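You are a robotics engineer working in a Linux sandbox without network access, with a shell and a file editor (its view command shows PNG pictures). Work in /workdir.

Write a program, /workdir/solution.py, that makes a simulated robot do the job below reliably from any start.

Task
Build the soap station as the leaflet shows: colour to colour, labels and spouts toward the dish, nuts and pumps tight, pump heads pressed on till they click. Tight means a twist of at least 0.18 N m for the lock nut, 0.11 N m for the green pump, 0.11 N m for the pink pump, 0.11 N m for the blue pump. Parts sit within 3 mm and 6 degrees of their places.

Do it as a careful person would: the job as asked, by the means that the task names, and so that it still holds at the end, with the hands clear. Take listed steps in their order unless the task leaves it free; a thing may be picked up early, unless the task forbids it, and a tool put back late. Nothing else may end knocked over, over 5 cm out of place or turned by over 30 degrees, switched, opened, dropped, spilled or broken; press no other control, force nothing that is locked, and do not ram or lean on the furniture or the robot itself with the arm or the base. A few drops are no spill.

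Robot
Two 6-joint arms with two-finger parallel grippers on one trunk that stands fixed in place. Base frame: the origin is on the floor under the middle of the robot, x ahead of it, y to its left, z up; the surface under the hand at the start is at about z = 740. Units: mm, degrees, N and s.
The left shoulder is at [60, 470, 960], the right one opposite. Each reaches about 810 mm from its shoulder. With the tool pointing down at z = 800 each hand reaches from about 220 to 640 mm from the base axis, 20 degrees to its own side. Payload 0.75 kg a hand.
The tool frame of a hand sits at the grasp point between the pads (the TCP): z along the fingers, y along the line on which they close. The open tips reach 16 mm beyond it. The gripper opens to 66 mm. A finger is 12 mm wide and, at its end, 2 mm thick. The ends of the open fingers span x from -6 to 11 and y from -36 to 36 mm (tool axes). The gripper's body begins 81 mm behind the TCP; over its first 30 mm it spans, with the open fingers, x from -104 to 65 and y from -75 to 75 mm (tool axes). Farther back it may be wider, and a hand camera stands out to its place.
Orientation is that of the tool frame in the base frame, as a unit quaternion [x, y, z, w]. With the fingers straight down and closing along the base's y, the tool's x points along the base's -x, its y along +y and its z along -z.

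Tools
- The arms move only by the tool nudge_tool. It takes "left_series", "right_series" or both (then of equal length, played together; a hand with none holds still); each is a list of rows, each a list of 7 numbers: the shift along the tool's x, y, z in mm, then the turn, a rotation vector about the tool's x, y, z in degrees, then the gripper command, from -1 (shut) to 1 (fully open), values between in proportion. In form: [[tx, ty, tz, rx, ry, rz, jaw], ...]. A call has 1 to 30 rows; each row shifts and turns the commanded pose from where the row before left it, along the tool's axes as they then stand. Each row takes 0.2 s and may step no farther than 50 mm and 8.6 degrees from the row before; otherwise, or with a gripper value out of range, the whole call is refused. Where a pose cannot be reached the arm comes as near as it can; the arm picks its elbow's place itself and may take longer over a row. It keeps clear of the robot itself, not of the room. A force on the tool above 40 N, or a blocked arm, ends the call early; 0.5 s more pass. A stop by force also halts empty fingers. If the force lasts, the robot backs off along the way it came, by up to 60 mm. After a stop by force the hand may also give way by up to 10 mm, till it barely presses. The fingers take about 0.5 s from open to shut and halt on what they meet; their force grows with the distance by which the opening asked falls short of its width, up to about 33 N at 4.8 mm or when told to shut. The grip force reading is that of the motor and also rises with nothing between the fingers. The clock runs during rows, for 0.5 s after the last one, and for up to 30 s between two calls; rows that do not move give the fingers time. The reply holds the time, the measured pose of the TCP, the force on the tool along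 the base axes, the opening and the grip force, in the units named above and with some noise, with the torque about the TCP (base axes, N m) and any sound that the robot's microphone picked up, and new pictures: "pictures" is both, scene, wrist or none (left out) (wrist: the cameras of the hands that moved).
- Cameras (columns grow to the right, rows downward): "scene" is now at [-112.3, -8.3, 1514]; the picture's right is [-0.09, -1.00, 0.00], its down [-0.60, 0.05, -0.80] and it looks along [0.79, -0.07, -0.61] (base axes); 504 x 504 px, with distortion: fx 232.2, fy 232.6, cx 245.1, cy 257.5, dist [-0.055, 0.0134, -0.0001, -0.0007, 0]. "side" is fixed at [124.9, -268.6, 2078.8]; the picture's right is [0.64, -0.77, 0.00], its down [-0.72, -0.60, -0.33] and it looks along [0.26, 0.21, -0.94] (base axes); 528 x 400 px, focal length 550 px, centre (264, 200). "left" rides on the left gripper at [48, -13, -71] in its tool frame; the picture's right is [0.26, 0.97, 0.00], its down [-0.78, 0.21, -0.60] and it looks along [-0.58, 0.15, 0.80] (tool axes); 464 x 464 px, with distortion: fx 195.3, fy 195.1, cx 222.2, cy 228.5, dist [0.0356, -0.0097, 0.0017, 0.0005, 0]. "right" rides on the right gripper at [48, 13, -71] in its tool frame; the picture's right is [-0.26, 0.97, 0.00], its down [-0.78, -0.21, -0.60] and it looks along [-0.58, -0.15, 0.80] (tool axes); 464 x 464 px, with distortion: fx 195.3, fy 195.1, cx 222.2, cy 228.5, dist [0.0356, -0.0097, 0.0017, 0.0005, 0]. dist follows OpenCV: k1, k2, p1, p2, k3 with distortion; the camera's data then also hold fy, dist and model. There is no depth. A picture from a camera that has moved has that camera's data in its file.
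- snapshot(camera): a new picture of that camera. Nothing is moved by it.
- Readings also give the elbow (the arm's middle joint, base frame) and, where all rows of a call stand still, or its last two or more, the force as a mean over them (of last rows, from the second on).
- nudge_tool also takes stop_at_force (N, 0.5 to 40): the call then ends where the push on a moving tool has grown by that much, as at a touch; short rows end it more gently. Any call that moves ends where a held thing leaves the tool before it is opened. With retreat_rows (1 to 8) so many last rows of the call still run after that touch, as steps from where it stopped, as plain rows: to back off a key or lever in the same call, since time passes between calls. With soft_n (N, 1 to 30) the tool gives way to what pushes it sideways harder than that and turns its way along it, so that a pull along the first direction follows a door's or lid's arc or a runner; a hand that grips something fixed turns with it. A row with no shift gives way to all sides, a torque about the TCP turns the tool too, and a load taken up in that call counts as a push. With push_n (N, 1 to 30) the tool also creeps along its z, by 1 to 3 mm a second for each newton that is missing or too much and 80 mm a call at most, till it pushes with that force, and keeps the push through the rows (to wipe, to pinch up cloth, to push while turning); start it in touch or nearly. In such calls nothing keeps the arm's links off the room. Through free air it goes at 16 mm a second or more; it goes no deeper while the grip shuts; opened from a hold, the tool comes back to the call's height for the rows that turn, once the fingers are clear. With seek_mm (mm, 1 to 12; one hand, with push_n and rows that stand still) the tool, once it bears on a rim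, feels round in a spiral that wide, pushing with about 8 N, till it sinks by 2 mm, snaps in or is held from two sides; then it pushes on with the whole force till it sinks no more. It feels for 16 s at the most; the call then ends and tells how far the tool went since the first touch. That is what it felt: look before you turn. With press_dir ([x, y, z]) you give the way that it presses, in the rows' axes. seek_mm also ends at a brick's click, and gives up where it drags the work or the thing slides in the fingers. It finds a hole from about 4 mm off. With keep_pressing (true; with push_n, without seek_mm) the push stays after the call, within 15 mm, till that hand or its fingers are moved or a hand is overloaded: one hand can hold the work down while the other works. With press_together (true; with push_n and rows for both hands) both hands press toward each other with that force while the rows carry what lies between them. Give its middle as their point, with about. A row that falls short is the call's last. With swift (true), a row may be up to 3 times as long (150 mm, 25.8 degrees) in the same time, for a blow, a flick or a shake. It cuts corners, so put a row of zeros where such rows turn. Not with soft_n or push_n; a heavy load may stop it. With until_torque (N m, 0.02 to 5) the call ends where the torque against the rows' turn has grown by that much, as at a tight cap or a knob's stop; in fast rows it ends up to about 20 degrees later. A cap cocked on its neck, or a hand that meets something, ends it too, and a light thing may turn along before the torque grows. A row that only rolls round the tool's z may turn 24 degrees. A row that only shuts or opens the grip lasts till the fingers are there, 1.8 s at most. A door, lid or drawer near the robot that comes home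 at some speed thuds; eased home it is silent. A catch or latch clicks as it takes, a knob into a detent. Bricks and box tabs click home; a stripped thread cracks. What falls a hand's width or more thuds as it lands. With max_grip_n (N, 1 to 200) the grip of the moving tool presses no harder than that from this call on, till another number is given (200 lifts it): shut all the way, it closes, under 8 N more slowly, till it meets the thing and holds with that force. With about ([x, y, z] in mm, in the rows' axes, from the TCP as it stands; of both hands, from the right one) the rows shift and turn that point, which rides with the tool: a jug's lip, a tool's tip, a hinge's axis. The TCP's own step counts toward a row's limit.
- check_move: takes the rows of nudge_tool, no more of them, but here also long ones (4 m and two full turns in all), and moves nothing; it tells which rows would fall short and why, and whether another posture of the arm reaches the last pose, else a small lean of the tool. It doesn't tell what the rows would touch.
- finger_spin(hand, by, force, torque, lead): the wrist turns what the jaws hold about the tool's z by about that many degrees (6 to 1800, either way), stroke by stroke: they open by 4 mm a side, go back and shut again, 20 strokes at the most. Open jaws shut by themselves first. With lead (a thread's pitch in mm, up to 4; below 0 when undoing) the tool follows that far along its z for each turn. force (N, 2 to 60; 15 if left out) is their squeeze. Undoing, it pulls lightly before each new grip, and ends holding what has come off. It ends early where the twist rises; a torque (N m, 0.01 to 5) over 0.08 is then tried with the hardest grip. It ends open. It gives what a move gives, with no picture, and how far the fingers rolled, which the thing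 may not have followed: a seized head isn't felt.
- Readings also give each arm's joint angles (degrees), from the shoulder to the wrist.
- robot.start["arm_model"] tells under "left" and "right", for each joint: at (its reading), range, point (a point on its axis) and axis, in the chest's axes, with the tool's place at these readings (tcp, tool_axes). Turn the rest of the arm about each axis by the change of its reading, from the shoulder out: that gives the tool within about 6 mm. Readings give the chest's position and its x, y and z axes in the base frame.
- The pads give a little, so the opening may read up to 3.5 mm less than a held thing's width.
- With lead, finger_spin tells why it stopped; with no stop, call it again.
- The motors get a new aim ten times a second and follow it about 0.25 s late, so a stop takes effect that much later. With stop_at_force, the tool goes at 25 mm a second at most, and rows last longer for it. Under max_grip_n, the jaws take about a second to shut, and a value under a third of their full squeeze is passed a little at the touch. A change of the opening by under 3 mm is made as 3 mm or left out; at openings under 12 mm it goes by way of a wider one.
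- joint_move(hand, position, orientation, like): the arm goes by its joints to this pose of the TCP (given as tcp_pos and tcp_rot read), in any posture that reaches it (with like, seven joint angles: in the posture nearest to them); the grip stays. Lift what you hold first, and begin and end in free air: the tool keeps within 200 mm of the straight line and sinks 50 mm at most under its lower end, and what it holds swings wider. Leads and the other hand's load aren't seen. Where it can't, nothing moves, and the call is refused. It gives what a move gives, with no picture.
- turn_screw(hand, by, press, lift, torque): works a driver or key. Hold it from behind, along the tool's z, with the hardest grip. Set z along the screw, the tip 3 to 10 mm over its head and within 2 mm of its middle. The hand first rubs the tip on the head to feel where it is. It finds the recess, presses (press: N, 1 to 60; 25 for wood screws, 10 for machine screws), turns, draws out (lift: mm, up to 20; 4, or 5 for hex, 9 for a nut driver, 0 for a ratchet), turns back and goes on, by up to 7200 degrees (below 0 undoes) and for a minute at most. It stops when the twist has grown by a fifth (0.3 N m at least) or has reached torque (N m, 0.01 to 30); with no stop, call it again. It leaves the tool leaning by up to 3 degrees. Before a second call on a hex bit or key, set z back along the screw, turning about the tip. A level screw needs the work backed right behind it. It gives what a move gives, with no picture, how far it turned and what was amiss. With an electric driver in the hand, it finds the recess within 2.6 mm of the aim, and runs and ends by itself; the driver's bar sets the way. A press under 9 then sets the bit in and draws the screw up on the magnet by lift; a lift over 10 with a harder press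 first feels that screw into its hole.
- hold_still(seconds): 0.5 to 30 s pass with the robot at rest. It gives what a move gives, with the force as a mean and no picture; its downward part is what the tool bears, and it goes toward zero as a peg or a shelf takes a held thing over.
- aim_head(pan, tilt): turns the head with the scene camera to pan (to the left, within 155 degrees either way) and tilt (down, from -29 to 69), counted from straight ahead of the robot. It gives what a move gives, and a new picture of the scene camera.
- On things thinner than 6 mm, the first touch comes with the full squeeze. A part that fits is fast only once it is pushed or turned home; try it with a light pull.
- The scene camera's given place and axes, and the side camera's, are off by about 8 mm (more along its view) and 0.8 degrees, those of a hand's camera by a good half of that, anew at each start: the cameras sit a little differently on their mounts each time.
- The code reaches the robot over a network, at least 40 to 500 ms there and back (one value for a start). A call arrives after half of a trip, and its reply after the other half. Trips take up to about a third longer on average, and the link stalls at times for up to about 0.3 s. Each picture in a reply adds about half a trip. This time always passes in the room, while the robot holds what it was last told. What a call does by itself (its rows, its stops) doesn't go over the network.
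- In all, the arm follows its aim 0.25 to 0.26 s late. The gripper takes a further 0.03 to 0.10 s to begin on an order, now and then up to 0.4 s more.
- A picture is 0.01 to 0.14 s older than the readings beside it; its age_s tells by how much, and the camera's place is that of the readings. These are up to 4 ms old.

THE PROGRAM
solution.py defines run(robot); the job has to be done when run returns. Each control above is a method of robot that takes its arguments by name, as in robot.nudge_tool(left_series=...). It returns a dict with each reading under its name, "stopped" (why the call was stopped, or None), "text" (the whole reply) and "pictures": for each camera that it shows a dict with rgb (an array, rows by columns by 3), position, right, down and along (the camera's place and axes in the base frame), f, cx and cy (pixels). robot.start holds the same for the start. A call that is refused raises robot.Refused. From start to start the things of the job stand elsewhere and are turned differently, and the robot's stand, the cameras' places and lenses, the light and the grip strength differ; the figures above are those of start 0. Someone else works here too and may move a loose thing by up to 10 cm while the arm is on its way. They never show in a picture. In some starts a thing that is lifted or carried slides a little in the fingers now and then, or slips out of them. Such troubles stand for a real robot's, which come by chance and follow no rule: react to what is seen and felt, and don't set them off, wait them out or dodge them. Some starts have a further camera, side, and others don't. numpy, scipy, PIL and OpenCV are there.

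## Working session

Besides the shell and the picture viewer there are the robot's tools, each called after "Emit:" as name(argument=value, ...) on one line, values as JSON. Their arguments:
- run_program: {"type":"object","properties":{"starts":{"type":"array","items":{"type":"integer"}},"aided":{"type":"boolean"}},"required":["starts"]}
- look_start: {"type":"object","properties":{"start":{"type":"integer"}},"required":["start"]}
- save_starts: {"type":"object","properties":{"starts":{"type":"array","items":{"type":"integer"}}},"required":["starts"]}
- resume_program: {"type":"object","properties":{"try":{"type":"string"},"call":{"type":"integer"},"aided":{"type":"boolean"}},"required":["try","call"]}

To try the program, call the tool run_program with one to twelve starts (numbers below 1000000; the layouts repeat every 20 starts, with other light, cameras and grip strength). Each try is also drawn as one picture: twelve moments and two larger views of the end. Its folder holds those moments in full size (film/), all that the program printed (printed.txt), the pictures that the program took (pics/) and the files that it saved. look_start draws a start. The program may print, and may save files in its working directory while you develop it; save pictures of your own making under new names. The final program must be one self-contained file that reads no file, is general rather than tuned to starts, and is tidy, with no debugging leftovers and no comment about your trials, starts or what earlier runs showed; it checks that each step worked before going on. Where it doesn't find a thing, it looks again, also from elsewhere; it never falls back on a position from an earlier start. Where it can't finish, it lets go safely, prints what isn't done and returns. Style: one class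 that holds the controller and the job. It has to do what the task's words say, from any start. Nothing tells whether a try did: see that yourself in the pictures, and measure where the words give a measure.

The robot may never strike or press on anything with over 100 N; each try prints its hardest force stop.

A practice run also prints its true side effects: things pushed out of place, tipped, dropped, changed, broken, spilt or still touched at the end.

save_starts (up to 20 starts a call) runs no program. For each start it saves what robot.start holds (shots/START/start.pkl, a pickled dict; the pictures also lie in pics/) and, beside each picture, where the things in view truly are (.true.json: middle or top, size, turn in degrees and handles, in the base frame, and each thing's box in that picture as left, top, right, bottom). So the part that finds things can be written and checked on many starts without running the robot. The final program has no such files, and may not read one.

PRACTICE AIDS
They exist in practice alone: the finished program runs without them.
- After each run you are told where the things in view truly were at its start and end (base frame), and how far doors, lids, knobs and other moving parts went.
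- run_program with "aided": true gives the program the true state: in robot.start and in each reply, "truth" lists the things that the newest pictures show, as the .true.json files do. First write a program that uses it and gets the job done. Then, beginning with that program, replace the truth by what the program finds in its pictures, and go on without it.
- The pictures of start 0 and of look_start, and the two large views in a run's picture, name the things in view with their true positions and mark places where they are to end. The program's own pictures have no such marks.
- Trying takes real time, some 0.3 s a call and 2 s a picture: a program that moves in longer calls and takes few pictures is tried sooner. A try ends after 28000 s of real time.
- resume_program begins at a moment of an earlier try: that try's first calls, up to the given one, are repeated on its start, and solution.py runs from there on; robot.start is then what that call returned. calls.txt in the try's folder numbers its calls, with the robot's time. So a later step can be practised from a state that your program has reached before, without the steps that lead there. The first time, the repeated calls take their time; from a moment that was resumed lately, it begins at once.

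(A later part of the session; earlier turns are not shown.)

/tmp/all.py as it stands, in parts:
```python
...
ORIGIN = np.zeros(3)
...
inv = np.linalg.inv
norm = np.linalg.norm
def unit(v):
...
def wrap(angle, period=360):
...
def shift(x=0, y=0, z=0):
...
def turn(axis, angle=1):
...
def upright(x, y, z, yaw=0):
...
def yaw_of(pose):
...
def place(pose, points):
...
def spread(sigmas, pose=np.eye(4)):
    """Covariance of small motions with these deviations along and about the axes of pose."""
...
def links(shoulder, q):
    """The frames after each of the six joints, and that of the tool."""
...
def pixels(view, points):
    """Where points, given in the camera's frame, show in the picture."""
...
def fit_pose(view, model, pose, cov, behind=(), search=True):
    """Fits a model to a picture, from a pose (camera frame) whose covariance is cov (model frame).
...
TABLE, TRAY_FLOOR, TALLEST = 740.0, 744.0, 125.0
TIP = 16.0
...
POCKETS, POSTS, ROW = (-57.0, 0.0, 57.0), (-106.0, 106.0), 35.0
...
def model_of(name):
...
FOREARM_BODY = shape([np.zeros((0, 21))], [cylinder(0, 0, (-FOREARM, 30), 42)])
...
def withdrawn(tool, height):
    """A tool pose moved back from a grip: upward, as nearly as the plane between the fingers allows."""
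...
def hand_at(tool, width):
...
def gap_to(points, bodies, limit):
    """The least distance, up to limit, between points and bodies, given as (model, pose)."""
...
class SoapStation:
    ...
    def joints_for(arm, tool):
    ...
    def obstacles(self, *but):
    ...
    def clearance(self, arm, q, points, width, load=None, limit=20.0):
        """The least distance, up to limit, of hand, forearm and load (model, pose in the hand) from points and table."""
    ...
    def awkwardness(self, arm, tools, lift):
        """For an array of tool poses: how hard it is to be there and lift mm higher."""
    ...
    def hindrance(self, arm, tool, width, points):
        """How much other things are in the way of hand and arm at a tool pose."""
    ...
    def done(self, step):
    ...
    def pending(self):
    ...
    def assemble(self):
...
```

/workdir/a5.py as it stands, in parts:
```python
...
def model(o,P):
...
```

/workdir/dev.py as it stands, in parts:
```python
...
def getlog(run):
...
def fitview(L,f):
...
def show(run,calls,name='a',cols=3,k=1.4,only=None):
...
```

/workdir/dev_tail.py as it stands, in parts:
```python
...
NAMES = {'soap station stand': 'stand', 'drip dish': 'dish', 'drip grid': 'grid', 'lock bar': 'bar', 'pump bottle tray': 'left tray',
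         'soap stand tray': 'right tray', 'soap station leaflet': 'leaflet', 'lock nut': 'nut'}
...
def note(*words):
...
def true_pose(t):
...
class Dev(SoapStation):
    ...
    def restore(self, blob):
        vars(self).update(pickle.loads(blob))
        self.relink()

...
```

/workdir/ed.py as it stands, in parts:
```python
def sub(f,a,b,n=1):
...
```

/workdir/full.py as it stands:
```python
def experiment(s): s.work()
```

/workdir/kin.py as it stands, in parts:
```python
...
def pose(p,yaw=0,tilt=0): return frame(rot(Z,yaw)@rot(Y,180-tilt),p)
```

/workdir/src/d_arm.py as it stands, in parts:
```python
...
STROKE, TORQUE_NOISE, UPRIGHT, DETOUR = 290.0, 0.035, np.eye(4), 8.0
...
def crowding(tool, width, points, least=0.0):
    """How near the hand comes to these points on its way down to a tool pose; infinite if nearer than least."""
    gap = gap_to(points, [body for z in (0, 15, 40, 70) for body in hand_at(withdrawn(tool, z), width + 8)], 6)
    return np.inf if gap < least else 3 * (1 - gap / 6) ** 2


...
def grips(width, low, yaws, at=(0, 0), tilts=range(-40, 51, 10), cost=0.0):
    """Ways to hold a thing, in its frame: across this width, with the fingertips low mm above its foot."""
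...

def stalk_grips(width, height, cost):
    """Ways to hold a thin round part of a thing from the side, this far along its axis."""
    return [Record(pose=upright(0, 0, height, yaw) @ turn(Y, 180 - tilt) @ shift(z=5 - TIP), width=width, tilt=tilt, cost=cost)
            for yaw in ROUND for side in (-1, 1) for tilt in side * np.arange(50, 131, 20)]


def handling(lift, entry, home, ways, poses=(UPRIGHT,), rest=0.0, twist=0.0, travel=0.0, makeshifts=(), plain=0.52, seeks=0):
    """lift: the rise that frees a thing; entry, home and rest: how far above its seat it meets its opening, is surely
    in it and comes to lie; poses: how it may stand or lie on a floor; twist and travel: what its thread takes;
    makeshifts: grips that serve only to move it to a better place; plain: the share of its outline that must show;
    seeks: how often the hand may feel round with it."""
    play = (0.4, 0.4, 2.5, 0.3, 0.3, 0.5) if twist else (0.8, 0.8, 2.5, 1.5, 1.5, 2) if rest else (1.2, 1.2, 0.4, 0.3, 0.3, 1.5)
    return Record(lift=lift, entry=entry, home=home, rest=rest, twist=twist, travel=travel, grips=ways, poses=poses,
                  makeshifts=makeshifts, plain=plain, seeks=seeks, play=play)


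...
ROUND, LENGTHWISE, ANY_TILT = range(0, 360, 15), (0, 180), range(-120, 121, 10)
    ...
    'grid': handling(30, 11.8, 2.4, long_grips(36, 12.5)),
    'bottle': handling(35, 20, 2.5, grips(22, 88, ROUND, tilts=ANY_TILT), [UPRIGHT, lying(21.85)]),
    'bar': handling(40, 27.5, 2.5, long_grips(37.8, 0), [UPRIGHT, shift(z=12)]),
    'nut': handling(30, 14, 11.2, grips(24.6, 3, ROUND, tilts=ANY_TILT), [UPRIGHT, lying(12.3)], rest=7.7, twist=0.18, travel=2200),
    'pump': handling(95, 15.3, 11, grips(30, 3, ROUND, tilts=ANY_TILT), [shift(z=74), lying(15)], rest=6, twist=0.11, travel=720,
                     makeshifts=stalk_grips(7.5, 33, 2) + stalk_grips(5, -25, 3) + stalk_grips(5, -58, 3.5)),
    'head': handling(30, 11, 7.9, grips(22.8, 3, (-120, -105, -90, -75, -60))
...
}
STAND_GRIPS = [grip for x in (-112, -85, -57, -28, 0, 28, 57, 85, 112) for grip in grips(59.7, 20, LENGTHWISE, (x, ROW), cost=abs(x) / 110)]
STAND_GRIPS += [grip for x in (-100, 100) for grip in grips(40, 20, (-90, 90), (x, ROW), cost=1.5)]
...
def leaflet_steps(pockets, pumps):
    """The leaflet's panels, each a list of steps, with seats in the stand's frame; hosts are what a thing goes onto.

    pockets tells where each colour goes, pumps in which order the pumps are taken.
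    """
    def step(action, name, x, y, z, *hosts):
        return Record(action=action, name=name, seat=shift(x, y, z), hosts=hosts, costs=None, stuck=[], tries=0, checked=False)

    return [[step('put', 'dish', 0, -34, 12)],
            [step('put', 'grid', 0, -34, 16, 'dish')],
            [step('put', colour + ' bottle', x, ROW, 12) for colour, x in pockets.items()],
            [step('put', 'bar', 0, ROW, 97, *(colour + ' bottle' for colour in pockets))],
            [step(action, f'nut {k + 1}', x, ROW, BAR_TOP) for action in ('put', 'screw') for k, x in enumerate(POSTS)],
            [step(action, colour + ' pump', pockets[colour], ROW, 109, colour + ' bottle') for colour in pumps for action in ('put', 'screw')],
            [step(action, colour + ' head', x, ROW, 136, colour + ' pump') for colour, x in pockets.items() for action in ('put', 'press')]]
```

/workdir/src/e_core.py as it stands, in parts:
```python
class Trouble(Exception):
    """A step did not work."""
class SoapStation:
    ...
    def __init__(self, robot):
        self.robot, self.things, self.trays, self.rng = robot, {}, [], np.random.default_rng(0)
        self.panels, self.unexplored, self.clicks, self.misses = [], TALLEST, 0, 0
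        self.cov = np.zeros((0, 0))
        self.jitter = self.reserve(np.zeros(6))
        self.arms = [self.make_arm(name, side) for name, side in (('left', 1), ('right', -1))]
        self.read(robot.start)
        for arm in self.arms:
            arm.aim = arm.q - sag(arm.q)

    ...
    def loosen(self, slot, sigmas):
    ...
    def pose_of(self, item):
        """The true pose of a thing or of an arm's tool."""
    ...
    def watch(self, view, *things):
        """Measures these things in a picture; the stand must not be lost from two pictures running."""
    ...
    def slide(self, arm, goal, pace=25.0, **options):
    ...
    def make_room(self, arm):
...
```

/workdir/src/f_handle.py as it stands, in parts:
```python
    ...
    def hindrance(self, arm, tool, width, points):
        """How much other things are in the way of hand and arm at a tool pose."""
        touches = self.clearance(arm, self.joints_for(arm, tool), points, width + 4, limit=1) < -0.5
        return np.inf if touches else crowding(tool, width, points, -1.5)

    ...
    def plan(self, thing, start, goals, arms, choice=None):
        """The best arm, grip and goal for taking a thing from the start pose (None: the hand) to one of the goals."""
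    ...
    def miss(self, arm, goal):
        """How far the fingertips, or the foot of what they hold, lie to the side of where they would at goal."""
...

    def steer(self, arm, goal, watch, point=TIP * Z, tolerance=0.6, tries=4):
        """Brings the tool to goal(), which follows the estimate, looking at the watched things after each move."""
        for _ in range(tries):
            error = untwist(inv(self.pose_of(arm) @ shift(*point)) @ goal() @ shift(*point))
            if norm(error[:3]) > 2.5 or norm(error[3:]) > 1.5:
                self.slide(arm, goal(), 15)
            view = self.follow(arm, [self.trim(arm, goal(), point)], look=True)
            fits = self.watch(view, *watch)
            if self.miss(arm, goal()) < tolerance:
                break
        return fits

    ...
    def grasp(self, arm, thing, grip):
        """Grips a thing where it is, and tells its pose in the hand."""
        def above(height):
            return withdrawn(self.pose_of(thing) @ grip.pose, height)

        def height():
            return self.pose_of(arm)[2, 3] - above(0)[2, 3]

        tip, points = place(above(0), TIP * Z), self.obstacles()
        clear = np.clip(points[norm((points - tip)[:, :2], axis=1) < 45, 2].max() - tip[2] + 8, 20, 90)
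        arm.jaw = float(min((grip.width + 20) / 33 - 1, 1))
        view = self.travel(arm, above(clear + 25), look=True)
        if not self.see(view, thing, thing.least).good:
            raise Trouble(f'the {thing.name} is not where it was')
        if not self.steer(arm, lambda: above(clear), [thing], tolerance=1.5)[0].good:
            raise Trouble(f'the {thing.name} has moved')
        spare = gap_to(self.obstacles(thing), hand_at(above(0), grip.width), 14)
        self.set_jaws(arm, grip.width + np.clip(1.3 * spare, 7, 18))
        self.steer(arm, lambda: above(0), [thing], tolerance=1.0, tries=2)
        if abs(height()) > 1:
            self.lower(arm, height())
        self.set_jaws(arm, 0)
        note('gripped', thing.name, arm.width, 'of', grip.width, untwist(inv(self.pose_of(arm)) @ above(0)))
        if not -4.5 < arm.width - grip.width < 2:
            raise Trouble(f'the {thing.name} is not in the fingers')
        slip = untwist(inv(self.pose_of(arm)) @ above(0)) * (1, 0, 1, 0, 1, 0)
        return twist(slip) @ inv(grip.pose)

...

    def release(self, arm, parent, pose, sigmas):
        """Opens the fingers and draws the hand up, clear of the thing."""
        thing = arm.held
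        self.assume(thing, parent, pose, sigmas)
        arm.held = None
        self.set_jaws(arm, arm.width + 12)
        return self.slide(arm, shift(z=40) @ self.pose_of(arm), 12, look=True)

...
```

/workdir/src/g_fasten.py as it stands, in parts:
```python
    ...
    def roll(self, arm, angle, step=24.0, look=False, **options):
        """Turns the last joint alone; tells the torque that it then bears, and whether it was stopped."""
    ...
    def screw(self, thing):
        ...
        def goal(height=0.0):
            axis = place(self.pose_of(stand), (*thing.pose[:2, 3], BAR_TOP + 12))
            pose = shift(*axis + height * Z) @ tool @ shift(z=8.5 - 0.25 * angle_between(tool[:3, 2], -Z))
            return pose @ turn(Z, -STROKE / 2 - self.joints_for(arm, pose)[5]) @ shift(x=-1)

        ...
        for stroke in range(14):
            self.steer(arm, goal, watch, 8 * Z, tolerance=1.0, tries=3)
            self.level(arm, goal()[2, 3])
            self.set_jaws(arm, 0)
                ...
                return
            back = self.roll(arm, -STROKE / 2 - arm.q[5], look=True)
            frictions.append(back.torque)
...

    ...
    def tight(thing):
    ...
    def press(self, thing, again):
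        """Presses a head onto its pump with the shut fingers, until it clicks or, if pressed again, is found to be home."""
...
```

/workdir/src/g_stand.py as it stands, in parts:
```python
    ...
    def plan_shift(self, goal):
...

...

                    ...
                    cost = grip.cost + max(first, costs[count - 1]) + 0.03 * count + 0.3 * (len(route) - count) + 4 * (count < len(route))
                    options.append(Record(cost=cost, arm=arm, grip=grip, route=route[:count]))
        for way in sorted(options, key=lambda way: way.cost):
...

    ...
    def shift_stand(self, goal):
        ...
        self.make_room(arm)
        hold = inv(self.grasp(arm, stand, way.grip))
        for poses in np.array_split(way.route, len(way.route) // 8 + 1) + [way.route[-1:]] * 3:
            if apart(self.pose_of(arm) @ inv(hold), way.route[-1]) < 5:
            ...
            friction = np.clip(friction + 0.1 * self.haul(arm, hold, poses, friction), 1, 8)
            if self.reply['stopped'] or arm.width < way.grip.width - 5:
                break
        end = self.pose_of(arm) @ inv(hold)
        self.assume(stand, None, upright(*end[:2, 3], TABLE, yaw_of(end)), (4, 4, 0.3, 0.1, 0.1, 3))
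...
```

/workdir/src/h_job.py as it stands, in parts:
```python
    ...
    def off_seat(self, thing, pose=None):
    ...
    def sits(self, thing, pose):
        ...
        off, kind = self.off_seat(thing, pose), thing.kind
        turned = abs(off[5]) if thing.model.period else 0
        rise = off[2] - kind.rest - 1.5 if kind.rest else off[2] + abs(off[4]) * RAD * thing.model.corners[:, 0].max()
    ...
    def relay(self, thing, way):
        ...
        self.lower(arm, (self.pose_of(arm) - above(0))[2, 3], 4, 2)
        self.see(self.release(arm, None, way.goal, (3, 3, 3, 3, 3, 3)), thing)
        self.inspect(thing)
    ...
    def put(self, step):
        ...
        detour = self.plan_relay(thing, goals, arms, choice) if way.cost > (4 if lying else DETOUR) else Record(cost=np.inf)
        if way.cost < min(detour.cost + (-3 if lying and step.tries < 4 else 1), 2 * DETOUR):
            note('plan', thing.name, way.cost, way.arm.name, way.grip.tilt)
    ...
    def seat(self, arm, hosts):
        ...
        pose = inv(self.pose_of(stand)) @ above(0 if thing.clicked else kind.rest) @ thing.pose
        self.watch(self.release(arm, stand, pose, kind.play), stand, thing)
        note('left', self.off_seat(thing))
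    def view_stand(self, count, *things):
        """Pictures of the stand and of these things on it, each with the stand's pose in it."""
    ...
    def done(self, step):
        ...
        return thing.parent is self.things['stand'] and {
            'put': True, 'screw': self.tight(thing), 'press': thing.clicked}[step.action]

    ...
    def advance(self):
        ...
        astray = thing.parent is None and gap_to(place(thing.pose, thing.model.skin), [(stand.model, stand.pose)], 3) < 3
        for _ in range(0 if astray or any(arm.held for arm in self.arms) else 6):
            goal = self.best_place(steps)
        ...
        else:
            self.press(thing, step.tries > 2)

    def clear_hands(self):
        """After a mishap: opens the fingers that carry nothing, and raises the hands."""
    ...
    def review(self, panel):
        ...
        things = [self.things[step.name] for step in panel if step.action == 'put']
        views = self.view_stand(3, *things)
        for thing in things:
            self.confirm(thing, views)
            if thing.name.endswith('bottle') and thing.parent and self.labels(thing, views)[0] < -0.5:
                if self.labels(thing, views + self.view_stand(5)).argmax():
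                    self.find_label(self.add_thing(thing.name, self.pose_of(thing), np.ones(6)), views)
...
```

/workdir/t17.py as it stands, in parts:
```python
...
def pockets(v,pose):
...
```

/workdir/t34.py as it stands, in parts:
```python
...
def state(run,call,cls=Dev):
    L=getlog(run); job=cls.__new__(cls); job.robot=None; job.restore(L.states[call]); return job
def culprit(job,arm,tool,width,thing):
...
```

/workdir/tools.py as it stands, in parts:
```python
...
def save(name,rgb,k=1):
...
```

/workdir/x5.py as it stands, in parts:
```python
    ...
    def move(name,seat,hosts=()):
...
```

```bash
cd /workdir && rm -rf src_028 && cp -r src src_028 && cat > e1.py <<'E'
from ed import *
# heads: turn step
sub('d_arm.py',"(0.8, 0.8, 2.5, 1.5, 1.5, 2) if rest","(0.8, 0.8, 2.5, 1.5, 1.5, 6) if rest")
sub('d_arm.py',"""            [step(action, colour + ' head', x, ROW, 136, colour + ' pump') for colour, x in pockets.items() for action in ('put', 'press')]]""",
"""            [step(action, colour + ' head', x, ROW, 136, colour + ' pump')
             for actions in (('put', 'press'), ('turn',)) for colour, x in pockets.items() for action in actions]]""")
sub('h_job.py',"turned = abs(off[5]) if thing.model.period else 0","turned = 0 if kind.rest else abs(off[5])")
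sub('h_job.py',"""            'put': True, 'screw': self.tight(thing), 'press': thing.clicked}[step.action]""",
"""            'put': True, 'screw': self.tight(thing), 'press': thing.clicked, 'turn': abs(yaw_of(thing.pose)) < 2.5}[step.action]""")
sub('h_job.py',"""        else:
            self.press(thing, step.tries > 2)
""","""        elif step.action == 'press':
            self.press(thing, step.tries > 2)
        else:
            self.align(thing)
""")
sub('h_job.py',"""        views = self.view_stand(3, *things)
""","""        for thing in things:
            self.loosen(thing.slot, thing.kind.play)
        views = self.view_stand(3, *things)
""")
open('src/g_fasten.py','a').write('''
    def align(self, thing):
        """Turns a head on its pump so that its spout points to the dish."""
        stand = self.things['stand']
        way = self.plan(thing, self.pose_of(thing), [self.pose_of(stand) @ thing.seat], self.arms)
        if way.cost == np.inf:
            raise Trouble(f'the {thing.name} cannot be gripped')
        self.make_room(way.arm)
        self.grasp(way.arm, thing, way.grip)
        axis, back = shift(*self.pose_of(thing)[:3, 3]), turn(Z, -yaw_of(thing.pose))
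        self.slide(way.arm, axis @ back @ inv(axis) @ self.pose_of(way.arm), 4)
        self.watch(self.release(way.arm, thing, stand, thing.pose @ back, thing.kind.play), stand, thing)
        note('aligned', self.off_seat(thing))
''')
sub('f_handle.py','''    def release(self, arm, parent, pose, sigmas):
        """Opens the fingers and draws the hand up, clear of the thing."""
        thing = arm.held
''','''    def release(self, arm, thing, parent, pose, sigmas):
        """Opens the fingers and draws the hand up, clear of the thing."""
''')
sub('h_job.py',"self.release(arm, None, way.goal","self.release(arm, thing, None, way.goal")
sub('h_job.py',"self.release(arm, stand, pose","self.release(arm, thing, stand, pose")
# no chasing at grip height
sub('f_handle.py','''tolerance=0.6, tries=4):
        """Brings the tool to goal(), which follows the estimate, looking at the watched things after each move."""
        for _ in range(tries):
''','''tolerance=0.6, tries=4, leeway=np.inf):
        """Brings the tool to goal(), which follows the estimate, looking at the watched things after each move.

        leeway is how far it may go sideways once it is down at the goal's height.
        """
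        for _ in range(tries):
            if abs(self.pose_of(arm)[2, 3] - goal()[2, 3]) < 12 and self.miss(arm, goal()) > leeway:
                raise Trouble('the work has shifted under the hand')
''')
sub('f_handle.py',"[thing], tolerance=1.0, tries=2)","[thing], tolerance=1.0, tries=2, leeway=9)")
sub('g_fasten.py',"8 * Z, tolerance=1.0, tries=3)","8 * Z, tolerance=1.0, tries=3, leeway=9)")
sub('g_fasten.py',"BAR_TOP + 12))","BAR_TOP + 13))")
sub('g_fasten.py',"""            back = self.roll(arm, -STROKE""","""            if self.pose_of(arm)[2, 3] < goal(1)[2, 3]:
                self.slide(arm, shift(z=goal(3)[2, 3] - self.pose_of(arm)[2, 3]) @ self.pose_of(arm), 6)
            back = self.roll(arm, -STROKE""")
# stand grips
sub('d_arm.py',"(-112, -85, -57, -28, 0, 28, 57, 85, 112)","(-103, -82, -57, -28, 0, 28, 57, 82, 103)")
sub('e_core.py',"self.panels, self.unexplored, self.clicks, self.misses = [], TALLEST, 0, 0","self.panels, self.slips, self.unexplored, self.clicks, self.misses = [], [], TALLEST, 0, 0")
sub('g_stand.py',"""                    options.append(Record(cost=cost, arm=arm""","""                    cost += 2 * sum(norm(grip.pose[:3, 3] - slip) < 15 for slip in self.slips)
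                    options.append(Record(cost=cost, arm=arm""")
sub('g_stand.py',"""            if self.reply['stopped'] or arm.width < way.grip.width - 5:
                break
""","""            if self.reply['stopped'] or abs(arm.width - span) > 4:
                self.slips.append(way.grip.pose[:3, 3])
                break
""")
sub('g_stand.py',"        hold = inv(self.grasp(arm, stand, way.grip))\n","        hold, span = inv(self.grasp(arm, stand, way.grip)), arm.width\n")
sub('h_job.py',"self.arms) else 6):","self.arms) else 8):")
# relays
sub('h_job.py',"(-3 if lying and step.tries < 4 else 1)","(-3 if lying and step.tries < 4 else step.tries)")
# tight grips
sub('f_handle.py',"points, width + 4, limit=1) < -0.5\n        return np.inf if touches else crowding(tool, width, points, -1.5)","points, width, limit=1) < -0.5\n        return np.inf if touches else crowding(tool, width, points, -4.5)")
sub('d_arm.py',"else 3 * (1 - gap / 6) ** 2\n","else 3 * (1 - gap / 6) ** 2 + 2 * max(-1.5 - gap, 0)\n")
sub('d_arm.py',"for yaw in ROUND for side in (-1, 1)","for yaw in range(0, 360, 12) for side in (-1, 1)")
sub('d_arm.py',"stalk_grips(5, -58, 3.5)","stalk_grips(5, -63, 3.5)")
# tall things
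sub('d_arm.py','''def stalk_grips(''','''def tall_grips(width, low):
    """Ways to hold a tall round thing; those cost more in which the hand's camera sees it end on."""
    return [grip for tilt in ANY_TILT for grip in grips(width, low, ROUND, tilts=[tilt], cost=max(2.5 - abs(tilt + 34) / 9, 0))]


def stalk_grips(''')
sub('d_arm.py',"grips(22, 88, ROUND, tilts=ANY_TILT)","tall_grips(22, 88)")
sub('d_arm.py',"grips(30, 3, ROUND, tilts=ANY_TILT)","tall_grips(30, 3)")
E
python e1.py && python build.py full.py && sed -i 's/job.restore(L.states\[call\]); return job/job.restore(L.states[call]); job.slips=[]; return job/' t34.py && sed -i 's/        vars(self).update(pickle.loads(blob))/        self.slips = []; vars(self).update(pickle.loads(blob))/' dev_tail.py && python t36.py 028_start199 613 && python tr.py 028_start183 0 200 s | head -20
```

```text
2233 lines
[390.27 297.43 759.    54.52  77.51 -54.52] [427.62 326.66 740.     0.     0.     0.11] [330.93  32.68 739.82  -0.04  -0.09  84.65]
[inf, inf, inf, inf]
[-53. -36.] -90 [inf inf inf 5.7]
[-34.   2.] -89 [inf inf inf 9.3]
[-48.  42.] 91 [inf inf inf inf]
[0.3  0.96 0.87 0.27] old 0.9571428571428572 +end 0.9571428571428572 +faces 0.9857142857142858 all 0.9857142857142858
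32 locate green bottle share 0.68 n 219 [612.3 251.1 746 0.3 -0.3 -87.7] 0
32 locate pink bottle share 0.85 n 357 [632.7 400.3 745.4 0.3 -0.2 -176.5] 0
32 locate blue bottle share 0.73 n 238 [611.5 325.3 745.8 0.1 -0.1 91.5] 0
32 locate green head share 0.68 n 293 [475.8 268.6 744 -0.1 0 -24.5] 0
32 locate pink head share 0.68 n 267 [475.6 342.7 744 -0.1 0.1 -24.7] 0
32 locate blue head share 0.62 n 240 [474.7 416.4 744.1 -0.1 0 -24.2] 0
32 locate green pump share 0.79 n 298 [539.6 324.7 818.4 0.1 -0.3 -0.2] 0
32 locate pink pump share 0.88 n 287 [539.7 250.8 818.5 0 0 0.7] 0
32 locate blue pump share 0.80 n 306 [539.4 399 818.5 0.2 -0.3 0] 0
32 locate parts tray share 0.93 n 328 [579.3 -225.6 736.2 -0.1 -0.1 0.1] 0
32 locate bar share 0.90 n 1067 [577.9 -297.1 755.9 0.2 -0.2 0.2] 0
32 locate dish share 0.97 n 361 [527.2 -150.4 745.4 0.3 -0.2 0.2] 0
32 locate grid share 0.89 n 636 [527.9 -225.2 744 0.1 0 0.2] 0
32 locate nut 1 share 0.74 n 182 [653.8 -204.8 743.8 0 -0.1 0] 0
32 locate nut 2 share 0.74 n 180 [647.4 -154.8 743.7 0 -0.1 0] 0
32 drag left 30 40 [-100 40] 20 [581.9 72.3 740 0 0 -1.4] [532 -36.5 740 0 0 0] [532 -36.5 740 0 0 0]
50 plan dish 2.9 right 30
51 TROUBLE the dish is not where it was
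61 locate dish share 0.96 n 338 [537 -179.8 745.8 -0.2 -0.3 -0.4] 0
61 truth drip dish [-4.6 -158.4 4 -6]
```

```bash
cd /workdir && cat > t37.py <<'E'
from t34 import *
job=state('028_start199',613); T=job.things; pump=T['green pump']; arm=job.arms[0]
for name,choice in (('stem',stalk_grips(7.5,33,2)),('tube25',stalk_grips(5,-25,2)),('tube63',stalk_grips(5,-63,2))):
    tools=pump.pose@np.array([g.pose for g in choice]); c=job.awkwardness(arm,tools,30)
    pts=job.obstacles(pump); out=[]
    for k in np.flatnonzero(c<20):
        gap=gap_to(pts,[b for z in (0,15,40,70) for b in hand_at(withdrawn(tools[k],z),choice[k].width+8)],6)
        out.append((gap,k))
    for gap,k in sorted(out)[::-1][:3]:
        q=job.joints_for(arm,tools[k]); fr=[arm.base@l for l in links(ORIGIN,q+arm.offset)]
        print(name,'gap %.1f c %.1f'%(gap,c[k]),tools[k][:3,2].round(2),tools[k][:3,1].round(2),q.round(),job.clearance(arm,q,pts,5,limit=5),[ (round(place(p,m.corners)[:,2].min(),1),round(gap_to(pts,[(m,p)],9),1)) for m,p in hand_at(tools[k],5)+[(FOREARM_BODY,fr[3])]])
E
python t37.py
```

```text
stem gap -3.9 c 2.0 [-0.64  0.14 -0.76] [-0.76 -0.27  0.59] [ -27.   66.   58.   -7.   96. -130.] 0.25997632634885015 [(np.float64(749.9), 9), (np.float64(753.7), np.float64(0.3)), (np.float64(762.4), 9), (np.float64(868.1), 9)]
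stem gap -3.9 c 1.7 [-0.64  0.14 -0.76] [ 0.76  0.27 -0.59] [-27.  66.  58.  -7.  96.  50.] -0.12127553738616115 [(np.float64(756.2), np.float64(-0.1)), (np.float64(752.4), 9), (np.float64(762.4), 9), (np.float64(868.1), 9)]
stem gap -4.5 c 3.8 [-0.64  0.45 -0.62] [ 0.76  0.27 -0.59] [-33.  77.  41.   5. 114.  49.] -2.4317235538912882 [(np.float64(756.8), np.float64(-0.8)), (np.float64(753.0), 9), (np.float64(741.6), np.float64(5.0)), (np.float64(838.5), 9)]
tube25 gap -5.1 c 0.8 [-0.3   0.26 -0.92] [-0.92 -0.33  0.21] [ -28.   47.   88.    7.   67. -141.] -8.271547459589158 [(np.float64(750.3), np.float64(-8.3)), (np.float64(751.6), np.float64(-10.7)), (np.float64(793.6), np.float64(-11.7)), (np.float64(902.0), 9)]
tube25 gap -6.5 c 0.6 [-0.07 -0.39 -0.92] [ 0.92  0.33 -0.21] [-12.  36. 111. -37.  39.  86.] -8.170359181911522 [(np.float64(751.6), np.float64(-8.2)), (np.float64(750.3), np.float64(-10.7)), (np.float64(793.6), np.float64(-15.5)), (np.float64(905.2), 9)]
tube25 gap -7.0 c 3.1 [ 0.55  0.2  -0.81] [0.76 0.27 0.59] [-44.  35. 125.  89.  32. -56.] -5.280681745753441 [(np.float64(752.3), 9), (np.float64(756.1), np.float64(-5.3)), (np.float64(773.8), 9), (np.float64(886.8), 9)]
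tube63 gap -4.7 c 2.3 [ 0.38  0.14 -0.91] [0.86 0.31 0.41] [-33.  29. 127.  70.  20. -28.] -4.244694218426844 [(np.float64(752.6), 9), (np.float64(755.2), np.float64(-4.2)), (np.float64(795.8), 9), (np.float64(907.5), 9)]
tube63 gap -5.7 c 3.9 [ 0.38  0.14 -0.91] [-0.86 -0.31 -0.41] [-33.  29. 127.  70.  20. 152.] -4.244694218426844 [(np.float64(755.2), np.float64(-4.2)), (np.float64(752.6), 9), (np.float64(795.8), np.float64(6.6)), (np.float64(907.5), 9)]
tube63 gap -5.8 c 1.1 [-0.24 -0.45 -0.86] [ 0.86  0.31 -0.41] [ -4.  40. 107. -33.  53.  87.] -8.541766202185727 [(np.float64(752.6), np.float64(-8.5)), (np.float64(749.9), np.float64(-10.9)), (np.float64(782.9), np.float64(-12.8)), (np.float64(892.1), 9)]
```

```bash
cd /workdir && python - <<'E'
from dev import *
import glob
for d in sorted(glob.glob('runs/02[5-8]_start*')):
    run=d[5:]; k=int(run.split('start')[1])%20
    if k not in (1,2,6,11,16,19): continue
    try: L=getlog(run)
    except Exception as e: print(run,'no log'); continue
    last=None; out=[]; name=None
    for i,(n,a,r) in enumerate(L.calls):
        if isinstance(r,dict) and r['pictures']:
            for t in r.get('truth',[]):
                if t['name'].endswith('pump') and (t['name']==name or name is None and t['centre'][2]<770):
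                    name=t['name']; cur=np.r_[t['centre'],t['yaw']]
                    if last is None or np.abs(cur-last).max()>1.5:
                        if cur[2]<775 and len(out)<8: out.append('%d:%s'%(i+1,cur.astype(int)))
                        last=cur
    print(run,k,name,' '.join(out),[l.split()[0]+l.split()[3] for l in L.lines if 'gripped' in l and 'bottle' in l])
E
```

```text
025_start121 1 blue pump 3:[422 433 761  75] 143:[422 433 761  77] ['142green']
025_start122 2 blue pump 3:[568 382 759  73] []
027_start161 1 blue pump 3:[422 433 761  75] 179:[422 433 761  77] 480:[419 434 761 113] 603:[420 434 761 108] ['135green', '155pink', '178blue']
027_start162 2 blue pump 3:[568 382 759  73] 169:[567 384 759 141] 650:[517 384 759 169] ['168green', '190pink', '210blue']
027_start166 6 blue pump 3:[569 498 759  85] 139:[581 492 759 -27] ['138green', '161pink', '183blue', '268blue']
027_start171 11 green pump 3:[ 566  357  759 -124] 480:[ 566  357  759 -112] 482:[566 357 759 -57] ['483green']
027_start176 16 blue pump 3:[501 429 759  70] 136:[501 429 759 138] 199:[507 424 759 -39] 574:[483 412 758 173] ['135green', '157pink', '198blue']
027_start179 19 green pump 3:[412 323 759 132] 132:[ 385  313  759 -160] ['131green', '169pink', '189blue']
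028_start186 6 blue pump 3:[569 498 759  85] 120:[581 493 759 -27] 567:[ 420 -114  759 -132] ['119green', '139pink', '163blue']
028_start191 11 green pump 3:[ 566  357  759 -124] 328:[566 357 759 -57] 372:[564 360 759 125] ['327green', '349pink', '371blue']
028_start199 19 green pump 3:[412 323 759 132] 152:[412 323 759 134] 175:[ 385  314  759 -160] ['151green', '174pink', '195blue']
```

```bash
cd /workdir && cat > t37.py <<'E'
from t34 import *
job=state('028_start199',613); T=job.things; pump=T['green pump']; arm=job.arms[0]; P=pump.pose.copy(); rng=np.random.default_rng(0)
def sg(width,height,yaws,tilts): return [Record(pose=upright(0,0,height,yaw)@turn(Y,180-tilt)@shift(z=5-TIP),width=width,tilt=tilt,yaw=yaw) for yaw in yaws for side in (-1,1) for tilt in side*np.array(tilts)]
pts=job.obstacles(pump)
for k in range(6):
    pump.pose=shift(*rng.normal(0,1.5,2)*(k>0))@P@turn(X,rng.normal(0,1.5)*(k>0)); line=''
    for name,choice in (('stem',sg(7.5,34,range(0,360,6),range(50,131,10))),('tube66',sg(5,-66,range(0,360,6),range(50,131,10)))):
        tools=pump.pose@np.array([g.pose for g in choice]); c=job.awkwardness(arm,tools,30)
        out=sorted((c[k]+job.hindrance(arm,tools[k],choice[k].width,pts),k) for k in np.flatnonzero(c<8))
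        line+=name+' '+' '.join('%.1f(%d,%d)'%(a,choice[k].yaw,choice[k].tilt) for a,k in out[:3] if a<99)+' | '
    print(line)
E
python t37.py
```

```text
stem 9.4(324,60) 13.2(144,-70) | tube66 8.3(30,90) 8.5(210,-90) | 
stem 11.9(324,60) 12.7(144,-70) | tube66  | 
stem 5.4(324,60) 6.0(144,-60) 6.1(144,-70) | tube66 7.0(36,90) 7.2(216,-90) | 
stem  | tube66 7.0(30,90) 7.3(210,-90) 8.9(36,80) | 
stem  | tube66 4.5(36,90) 4.7(216,-90) 5.5(36,80) | 
stem  | tube66 7.1(30,90) 7.4(210,-90) 9.6(36,80) | 
```

```bash
cd /workdir && cat > e1.py <<'E'
from ed import *
sub('d_arm.py',"for yaw in range(0, 360, 12) for side in (-1, 1) for tilt in side * np.arange(50, 131, 20)]","for yaw in range(0, 360, 6) for side in (-1, 1) for tilt in side * np.arange(60, 121, 15)]")
sub('d_arm.py',"stalk_grips(7.5, 33, 2) + stalk_grips(5, -25, 3) + stalk_grips(5, -63, 3.5)","stalk_grips(7.5, 34, 2) + stalk_grips(5, -25, 3) + stalk_grips(5, -66, 3.5)")
E
python e1.py; python build.py full.py; python - <<'E'
from dev import *
import glob
for d in sorted(glob.glob('runs/02[5-8]_start*')):
    run=d[5:]
    try: L=getlog(run)
    except Exception as e: continue
    state={}
    for i,(n,a,r) in enumerate(L.calls):
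        if not(isinstance(r,dict) and r['pictures']): continue
        held=any(r[h+'_grip_width']<64 and np.any([norm(np.array(r[h+'_tcp_pos'])-t['centre'])<75 for t in r.get('truth',[])]) for h in ('left','right'))
        for t in r.get('truth',[]):
            nm=NAMES.get(t['name'],'')
            if nm in('','nut','leaflet'): continue
            p=true_pose(t); o=state.get(nm)
            if o is not None and norm(p[:2,3]-o[:2,3])>12 and abs(p[2,3]-o[2,3])<3 and p[2,3]<760 and nm!='stand' and not any(nm in l and 'gripped' in l and int(l.split()[0])<=i+1 for l in L.lines) and not nm.endswith('pump'):
                gaps={k:gap_to(place(q,model_of({'left tray':'bottle tray','right tray':'parts tray'}.get(k,k)).skin),[(model_of(nm),p)],40) for k,q in state.items() if k!=nm and not k.endswith('pump')}
                k=min(gaps,key=gaps.get); print(run,i+1,nm,(p-o)[:2,3].round(),'turn %.0f'%wrap(yaw_of(p)-yaw_of(o)),k,round(gaps[k],1))
            state[nm]=p
E
```

```text
2233 lines
027_start168 212 dish [ 32. -24.] turn 0 grid 11.0
028_start183 51 dish [ 14. -27.] turn 0 grid 8.0
```

```bash
cd /workdir && grep -H "TROUBLE" runs/02[678]_start*/trace.txt | grep "not where\|has moved" | sed 's/runs.//; s/.trace.txt//' | awk '{ $3=""; print }' | cut -c1-90 | awk -F: '{ if (c[$1]++<3) print }'; python - <<'E'
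from dev import *
import glob
for d in sorted(glob.glob('runs/02[6-8]_start*')):
    run=d[5:]
    try: L=getlog(run)
    except Exception as e: continue
    state={}
    for i,(n,a,r) in enumerate(L.calls):
        if not(isinstance(r,dict) and r['pictures']): continue
        for t in r.get('truth',[]):
            nm=NAMES.get(t['name'],'')
            if nm in('','nut','leaflet'): continue
            p=true_pose(t); o=state.get(nm)
            if o is not None and norm(p[:2,3]-o[0][:2,3])>8 and abs(p[2,3]-o[0][2,3])<3 and nm!='stand' and not any(nm in l and 'gripped' in l and int(l.split()[0])<=i+1 for l in L.lines):
                print(run,o[1],i+1,nm,(p-o[0])[:2,3].round(),end='; ')
            state[nm]=p,i+1
E
```

```text
026_start144:142 471.9  the dish is not where it was
026_start144:170 551.7  the dish is not where it was
026_start144:181 588.7  the dish is not where it was
026_start153:123 362.8  the green bottle has moved
026_start153:218 577.6  the blue bottle has moved
026_start153:238 644.5  the blue bottle is not where it was
027_start162:275 724.3  the nut 1 is not where it was
027_start164:259 775.7  the nut 2 is not where it was
027_start168:212 457.9  the dish is not where it was
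027_start176:219 600.3  the bar is not where it was
027_start179:535 1205.1  the green pump is not where it was
028_start183: 51  TROUBLE the dish is not where it was
028_start186:551 1252.1  the stand is not where it was
028_start199:603 1253.9  the green pump is not where it was
026_start140 122 133 green bottle [0. 9.]; 026_start140 122 133 pink bottle [1. 9.]; 026_start140 122 133 blue bottle [0. 9.]; 026_start140 122 133 green pump [ 0. 10.]; 026_start140 122 133 green head [ 0. 10.]; 026_start140 122 133 pink pump [ 0. 10.]; 026_start140 122 133 pink head [ 0. 10.]; 026_start140 122 133 blue pump [1. 9.]; 026_start140 122 133 blue head [ 1. 10.]; 026_start140 122 133 left tray [ 0. 10.]; 027_start168 210 212 dish [ 32. -24.]; 028_start183 50 51 dish [ 14. -27.]; 028_start191 279 298 right tray [ 1. -8.]; 
```

```bash
cd /workdir && cat > x12.py <<'E'
class Enough(Exception): pass
def experiment(s):
    first=s.pending()[0]; first.tries=0; first.costs=None; check=s.checkpoint
    def checkpoint(label):
        check(label)
        if s.done(first): raise Enough()
    s.__class__.checkpoint=lambda self,label,f=Dev.checkpoint: (f(self,label), (_ for _ in ()).throw(Enough()) if self.done(first) else None)
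    try: s.assemble()
    except Enough: note('enough')
    except Trouble as t: note('GAVE UP',t)
E
python build.py x12.py 028_start199 613
```

```text
2242 lines
```

Emit:
resume_program(try="028_start199", call=613, aided=true)

```text
start 199: the program ran to its end; ended at 1566 s after 66 calls; force stops 0; side effects: none; picture: runs/030_start199/film.png
truly, at the start (base frame, mm): soap station stand middle [445.0, 40.0, 800.0], turned -172.0 degrees; drip dish middle [389.0, -153.0, 752.0], turned -7.0 degrees; drip grid middle [380.0, -227.0, 754.0], turned -7.0 degrees; lock bar middle [420.0, -305.0, 760.0], turned -7.0 degrees; green pump bottle middle [462.0, 251.0, 800.0], turned -90.0 degrees; pink pump bottle middle [462.0, 399.0, 800.0], turned -90.0 degrees; blue pump bottle middle [479.0, 317.0, 800.0], turned 171.0 degrees; lock nut middle [508.0, -173.0, 753.0], turned -97.0 degrees; lock nut middle [485.0, -244.0, 753.0], turned -71.0 degrees; green pump middle [412.0, 323.0, 759.0], turned 132.0 degrees; green pump head middle [317.0, 250.0, 753.0], turned -25.0 degrees; pink pump middle [390.0, 251.0, 802.0], turned -90.0 degrees; pink pump head middle [317.0, 324.0, 753.0], turned -25.0 degrees; blue pump middle [390.0, 399.0, 802.0], turned -90.0 degrees; blue pump head middle [317.0, 398.0, 753.0], turned -25.0 degrees; pump bottle tray middle [426.0, 325.0, 779.0], turned -90.0 degrees
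truly, at the end (base frame, mm): soap station stand middle [330.0, 35.0, 800.0], turned 85.0 degrees; drip dish middle [365.0, 31.0, 760.0], turned 85.0 degrees; drip grid middle [364.0, 30.0, 766.0], turned 85.0 degrees; lock bar middle [295.0, 38.0, 841.0], turned 84.0 degrees; green pump bottle middle [291.0, -19.0, 808.0], turned 85.0 degrees; pink pump bottle middle [295.0, 37.0, 808.0], turned 84.0 degrees; blue pump bottle middle [301.0, 94.0, 808.0], turned 84.0 degrees; lock nut middle [305.0, 143.0, 855.0], turned -18.0 degrees; lock nut middle [286.0, -68.0, 855.0], turned -51.0 degrees; green pump middle [382.0, 327.0, 758.0], turned -164.0 degrees; green pump head middle [313.0, 258.0, 753.0], turned -27.0 degrees; pink pump middle [295.0, 37.0, 833.0], turned -127.0 degrees; pink pump head middle [316.0, 332.0, 753.0], turned -27.0 degrees; blue pump middle [301.0, 94.0, 833.0], turned -141.0 degrees; blue pump head middle [318.0, 407.0, 753.0], turned -27.0 degrees; pump bottle tray middle [424.0, 330.0, 779.0], turned -92.0 degrees
```

```bash
cd /workdir && python tr.py $(ls runs | tail -1) | cut -c1-170 | head -70;  python build.py x12.py 028_start183 61
```

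```text
613 relay green pump 15.1 left 90 [472 357.1 759 -51.7 78.8 51.7]
620 fit green pump BAD share 0.46 n 27 off 2.1 [-0.2 6.6 0.3 -6.2 0 0]
622 gripped green pump 0 of 5 [-0.5 -1.3 -0.9 0.1 -0.4 0]
622 TROUBLE the green pump is not in the fingers
632 locate green pump share 0.62 n 159 [398.3 298.8 758.8 54.5 77.2 -54.8] 0
632 ===== put green pump
632 truth green pump [284.4 -38.4 68 115]
632 relay green pump 9.1 left 75 [504.7 292.5 759 -29.4 86.5 29.4]
638 fit green pump BAD share 0.41 n 40 off 2.1 [0 -9.6 -0.6 -3.4 0 0]
639 fit green pump BAD share 0.08 n 8 off 0.3 [0 0.1 0.1 0 0 0]
640 gripped green pump 0 of 7.5 [0.1 0.9 -1.6 0.1 -0.9 0.4]
640 TROUBLE the green pump is not in the fingers
650 locate green pump share 0.53 n 138 [387.6 309.9 758.6 61 74.2 -61] 0
650 ===== put green pump
650 truth green pump [295.4 -26.4 68 111]
650 TROUBLE the green pump cannot be moved to a better place
660 locate green pump share 0.60 n 111 [386.5 310.7 759.8 57 76.2 -57.1] 0
660 ===== put green pump
660 truth green pump [295.4 -26.4 68 111]
660 TROUBLE the green pump cannot be moved to a better place
670 locate green pump share 0.65 n 155 [386.4 310.3 760 57 76 -57.2] 0
670 ===== put green pump
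670 truth green pump [295.4 -26.4 68 111]
670 TROUBLE the green pump cannot be moved to a better place
679 locate green pump share 0.54 n 92 [386.1 310.6 760.8 54.3 77.7 -54.2] 0
679 ===== put green pump
679 truth green pump [295.4 -26.4 68 111]
679 GAVE UP the green pump was tried too often
679 cpu 115
2242 lines
```

Emit:
resume_program(try="028_start183", call=61, aided=true)

```text
start 183: the program ran to its end; ended at 320 s after 40 calls; force stops 0; side effects: none; picture: runs/031_start183/film.png
truly, at the start (base frame, mm): soap station stand middle [581.0, 72.0, 800.0], turned -2.0 degrees; drip dish middle [526.0, -150.0, 752.0], turned 0.0 degrees; drip grid middle [526.0, -225.0, 754.0], turned 0.0 degrees; lock bar middle [576.0, -297.0, 760.0], turned 0.0 degrees; green pump bottle middle [612.0, 251.0, 800.0], turned -90.0 degrees; pink pump bottle middle [633.0, 401.0, 800.0], turned -176.0 degrees; blue pump bottle middle [612.0, 325.0, 800.0], turned -90.0 degrees; lock nut middle [646.0, -155.0, 753.0], turned -90.0 degrees; lock nut middle [652.0, -205.0, 753.0], turned -132.0 degrees; green pump middle [540.0, 325.0, 802.0], turned -90.0 degrees; green pump head middle [467.0, 250.0, 753.0], turned -25.0 degrees; pink pump middle [540.0, 251.0, 802.0], turned -90.0 degrees; pink pump head middle [467.0, 324.0, 753.0], turned -25.0 degrees; blue pump middle [540.0, 399.0, 802.0], turned -90.0 degrees; blue pump head middle [467.0, 398.0, 753.0], turned -25.0 degrees; pump bottle tray middle [576.0, 325.0, 779.0], turned -90.0 degrees
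truly, at the end (base frame, mm): soap station stand middle [528.0, -19.0, 800.0], turned 6.0 degrees; drip dish middle [532.0, -53.0, 760.0], turned 6.0 degrees; drip grid middle [526.0, -228.0, 754.0], turned 2.0 degrees; lock bar middle [576.0, -297.0, 760.0], turned 0.0 degrees; green pump bottle middle [612.0, 251.0, 800.0], turned -90.0 degrees; pink pump bottle middle [633.0, 401.0, 800.0], turned -176.0 degrees; blue pump bottle middle [612.0, 325.0, 800.0], turned -90.0 degrees; lock nut middle [646.0, -155.0, 753.0], turned -90.0 degrees; lock nut middle [652.0, -205.0, 753.0], turned -131.0 degrees; green pump middle [540.0, 325.0, 802.0], turned -90.0 degrees; green pump head middle [467.0, 250.0, 753.0], turned -25.0 degrees; pink pump middle [540.0, 251.0, 802.0], turned -90.0 degrees; pink pump head middle [467.0, 324.0, 753.0], turned -25.0 degrees; blue pump middle [540.0, 399.0, 802.0], turned -90.0 degrees; blue pump head middle [467.0, 398.0, 753.0], turned -25.0 degrees; soap stand tray middle [576.0, -225.0, 748.0], turned -90.0 degrees
```

```bash
cd /workdir && python tr.py $(ls runs | tail -1) | cut -c1-170 | head -50
```

```text
61 TROUBLE the dish cannot be moved to a better place
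70 locate dish share 0.96 n 337 [536.6 -180.5 746.2 -0.3 -0.3 -0.3] 0
70 ===== put dish
70 truth drip dish [-4.6 -158.4 4 -6]
70 TROUBLE the dish cannot be moved to a better place
80 locate dish share 0.96 n 292 [537.1 -179.7 745.1 0.4 -0.4 -0.5] 0
80 ===== put dish
80 truth drip dish [-4.6 -158.4 4 -6]
80 plan dish 9.2 right 20
90 gripped dish 42.9 of 44 [0.4 0.9 -0.4 0.1 0 -0.8]
94 hover [0.1 0.5 8 0.1 0 -0.1] >7 >6.5 >4.1 >1.1
99 down [0.7 0 0.3 0.2 -0.1 -0.1]
101 left [0.8 -0.5 -0.4 0.1 -0.2 -0.1]
101 ===== put dish
101 truth drip dish [0.4 -34.2 12 0]
101 enough
101 cpu 12
```

```bash
cd /workdir && python - <<'E'
from dev import *
L=getlog('030_start199')
for i in range(613,641):
    n,a,r=L.calls[i]
    T={t['name']:t for t in r.get('truth',[])} if r['pictures'] else {}
    print(i+1,np.array(r['left_tcp_pos']),r['left_grip_width'],[(T[k]['centre'][:2],T[k]['yaw']) for k in ('green pump','pump bottle tray') if k in T]) if T else 0
show('030_start199',[615,618,620,634,638,639],cols=3,k=1.0)
E
```

```text
615 [317.6 339.1 854.5] 24.7 [([384.0, 314.0], -160.0), ([425.0, 326.0], -90.0)]
617 [333.1 342.3 833. ] 24.7 [([384.0, 314.0], -160.0), ([425.0, 326.0], -90.0)]
620 [365.8 352.8 771.3] 11.7 [([392.0, 315.0], -160.0), ([432.0, 326.0], -90.0)]
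626 [259.1 -19.4 977.9] 65.5 [([393.0, 315.0], -160.0)]
627 [227.7  38.4 906.9] 65.5 [([393.0, 315.0], -160.0)]
628 [304.5 184.1 909.1] 65.5 [([393.0, 315.0], -160.0), ([433.0, 326.0], -90.0)]
629 [487.1 330.2 986. ] 65.5 [([393.0, 315.0], -160.0), ([433.0, 326.0], -90.0)]
630 [355.8 322.4 945.5] 65.5 [([393.0, 315.0], -160.0), ([433.0, 326.0], -90.0)]
631 [304.6 423.9 909.3] 65.5 [([393.0, 315.0], -160.0), ([433.0, 326.0], -90.0)]
632 [470.3 425.3 912.5] 65.5 [([393.0, 315.0], -160.0), ([433.0, 326.0], -90.0)]
633 [469.6 285.2 847.1] 27.6 [([393.0, 315.0], -160.0), ([433.0, 326.0], -90.0)]
635 [454.8 280.2 825.3] 27.6 [([393.0, 315.0], -160.0), ([433.0, 326.0], -90.0)]
638 [414.2 269.2 769.3] 14.6 [([384.0, 315.0], -167.0), ([425.0, 329.0], -92.0)]
639 [414.9 268.2 768.2] 14.6 [([384.0, 314.0], -168.0), ([425.0, 329.0], -92.0)]
```

View /workdir/v/a.png

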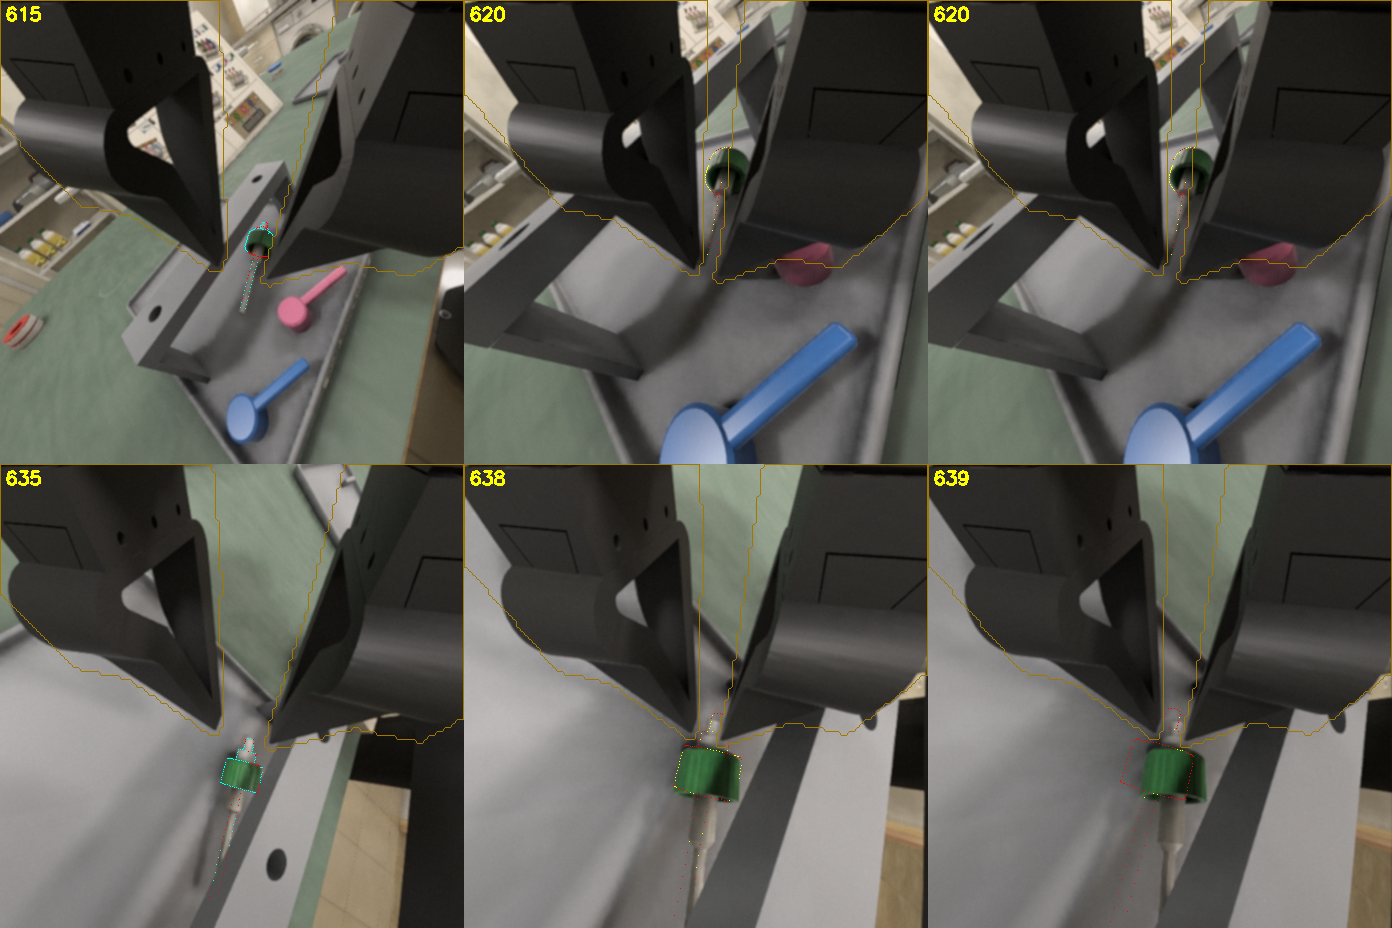

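```bash
cd /workdir && python - <<'E'
from dev import *
L=getlog('030_start199'); ims=[]
for c in (635,638):
    f=[f for f in L.fits if f['call']==c and f['name']=='green pump'][-1]; v=fitview(L,f); k=5
    P=f['pose']
    if c==638: P=fit_pose(v,model_of('green pump'),P,spread((3,3,3,6,6,1)),()).pose
    im=cv2.resize(v.rgb.clip(0,255).astype('uint8'),None,fx=k,fy=k,interpolation=cv2.INTER_CUBIC)
    eye=inv(P)[:3,3]; side=unit(np.cross(Z,eye))
    for z in range(-70,1,10):
        for r in (-7.5,-5,-2.5,2.5,5,7.5):
            u,w=pixels(v,place(P,z*Z+r*side)); cv2.circle(im,(int((u+.5)*k),int((w+.5)*k)),1,(255,0,0) if abs(r)==5 else (0,255,255),-1)
    c0=pixels(v,place(P,-25*Z))*k; ims.append(cv2.getRectSubPix(im,(500,800),tuple(map(float,c0))))
save('a',np.hstack(ims)) if 0 else cv2.imwrite('v/a.png',np.hstack(ims)[...,::-1])
E
```

```text
(no output)
```

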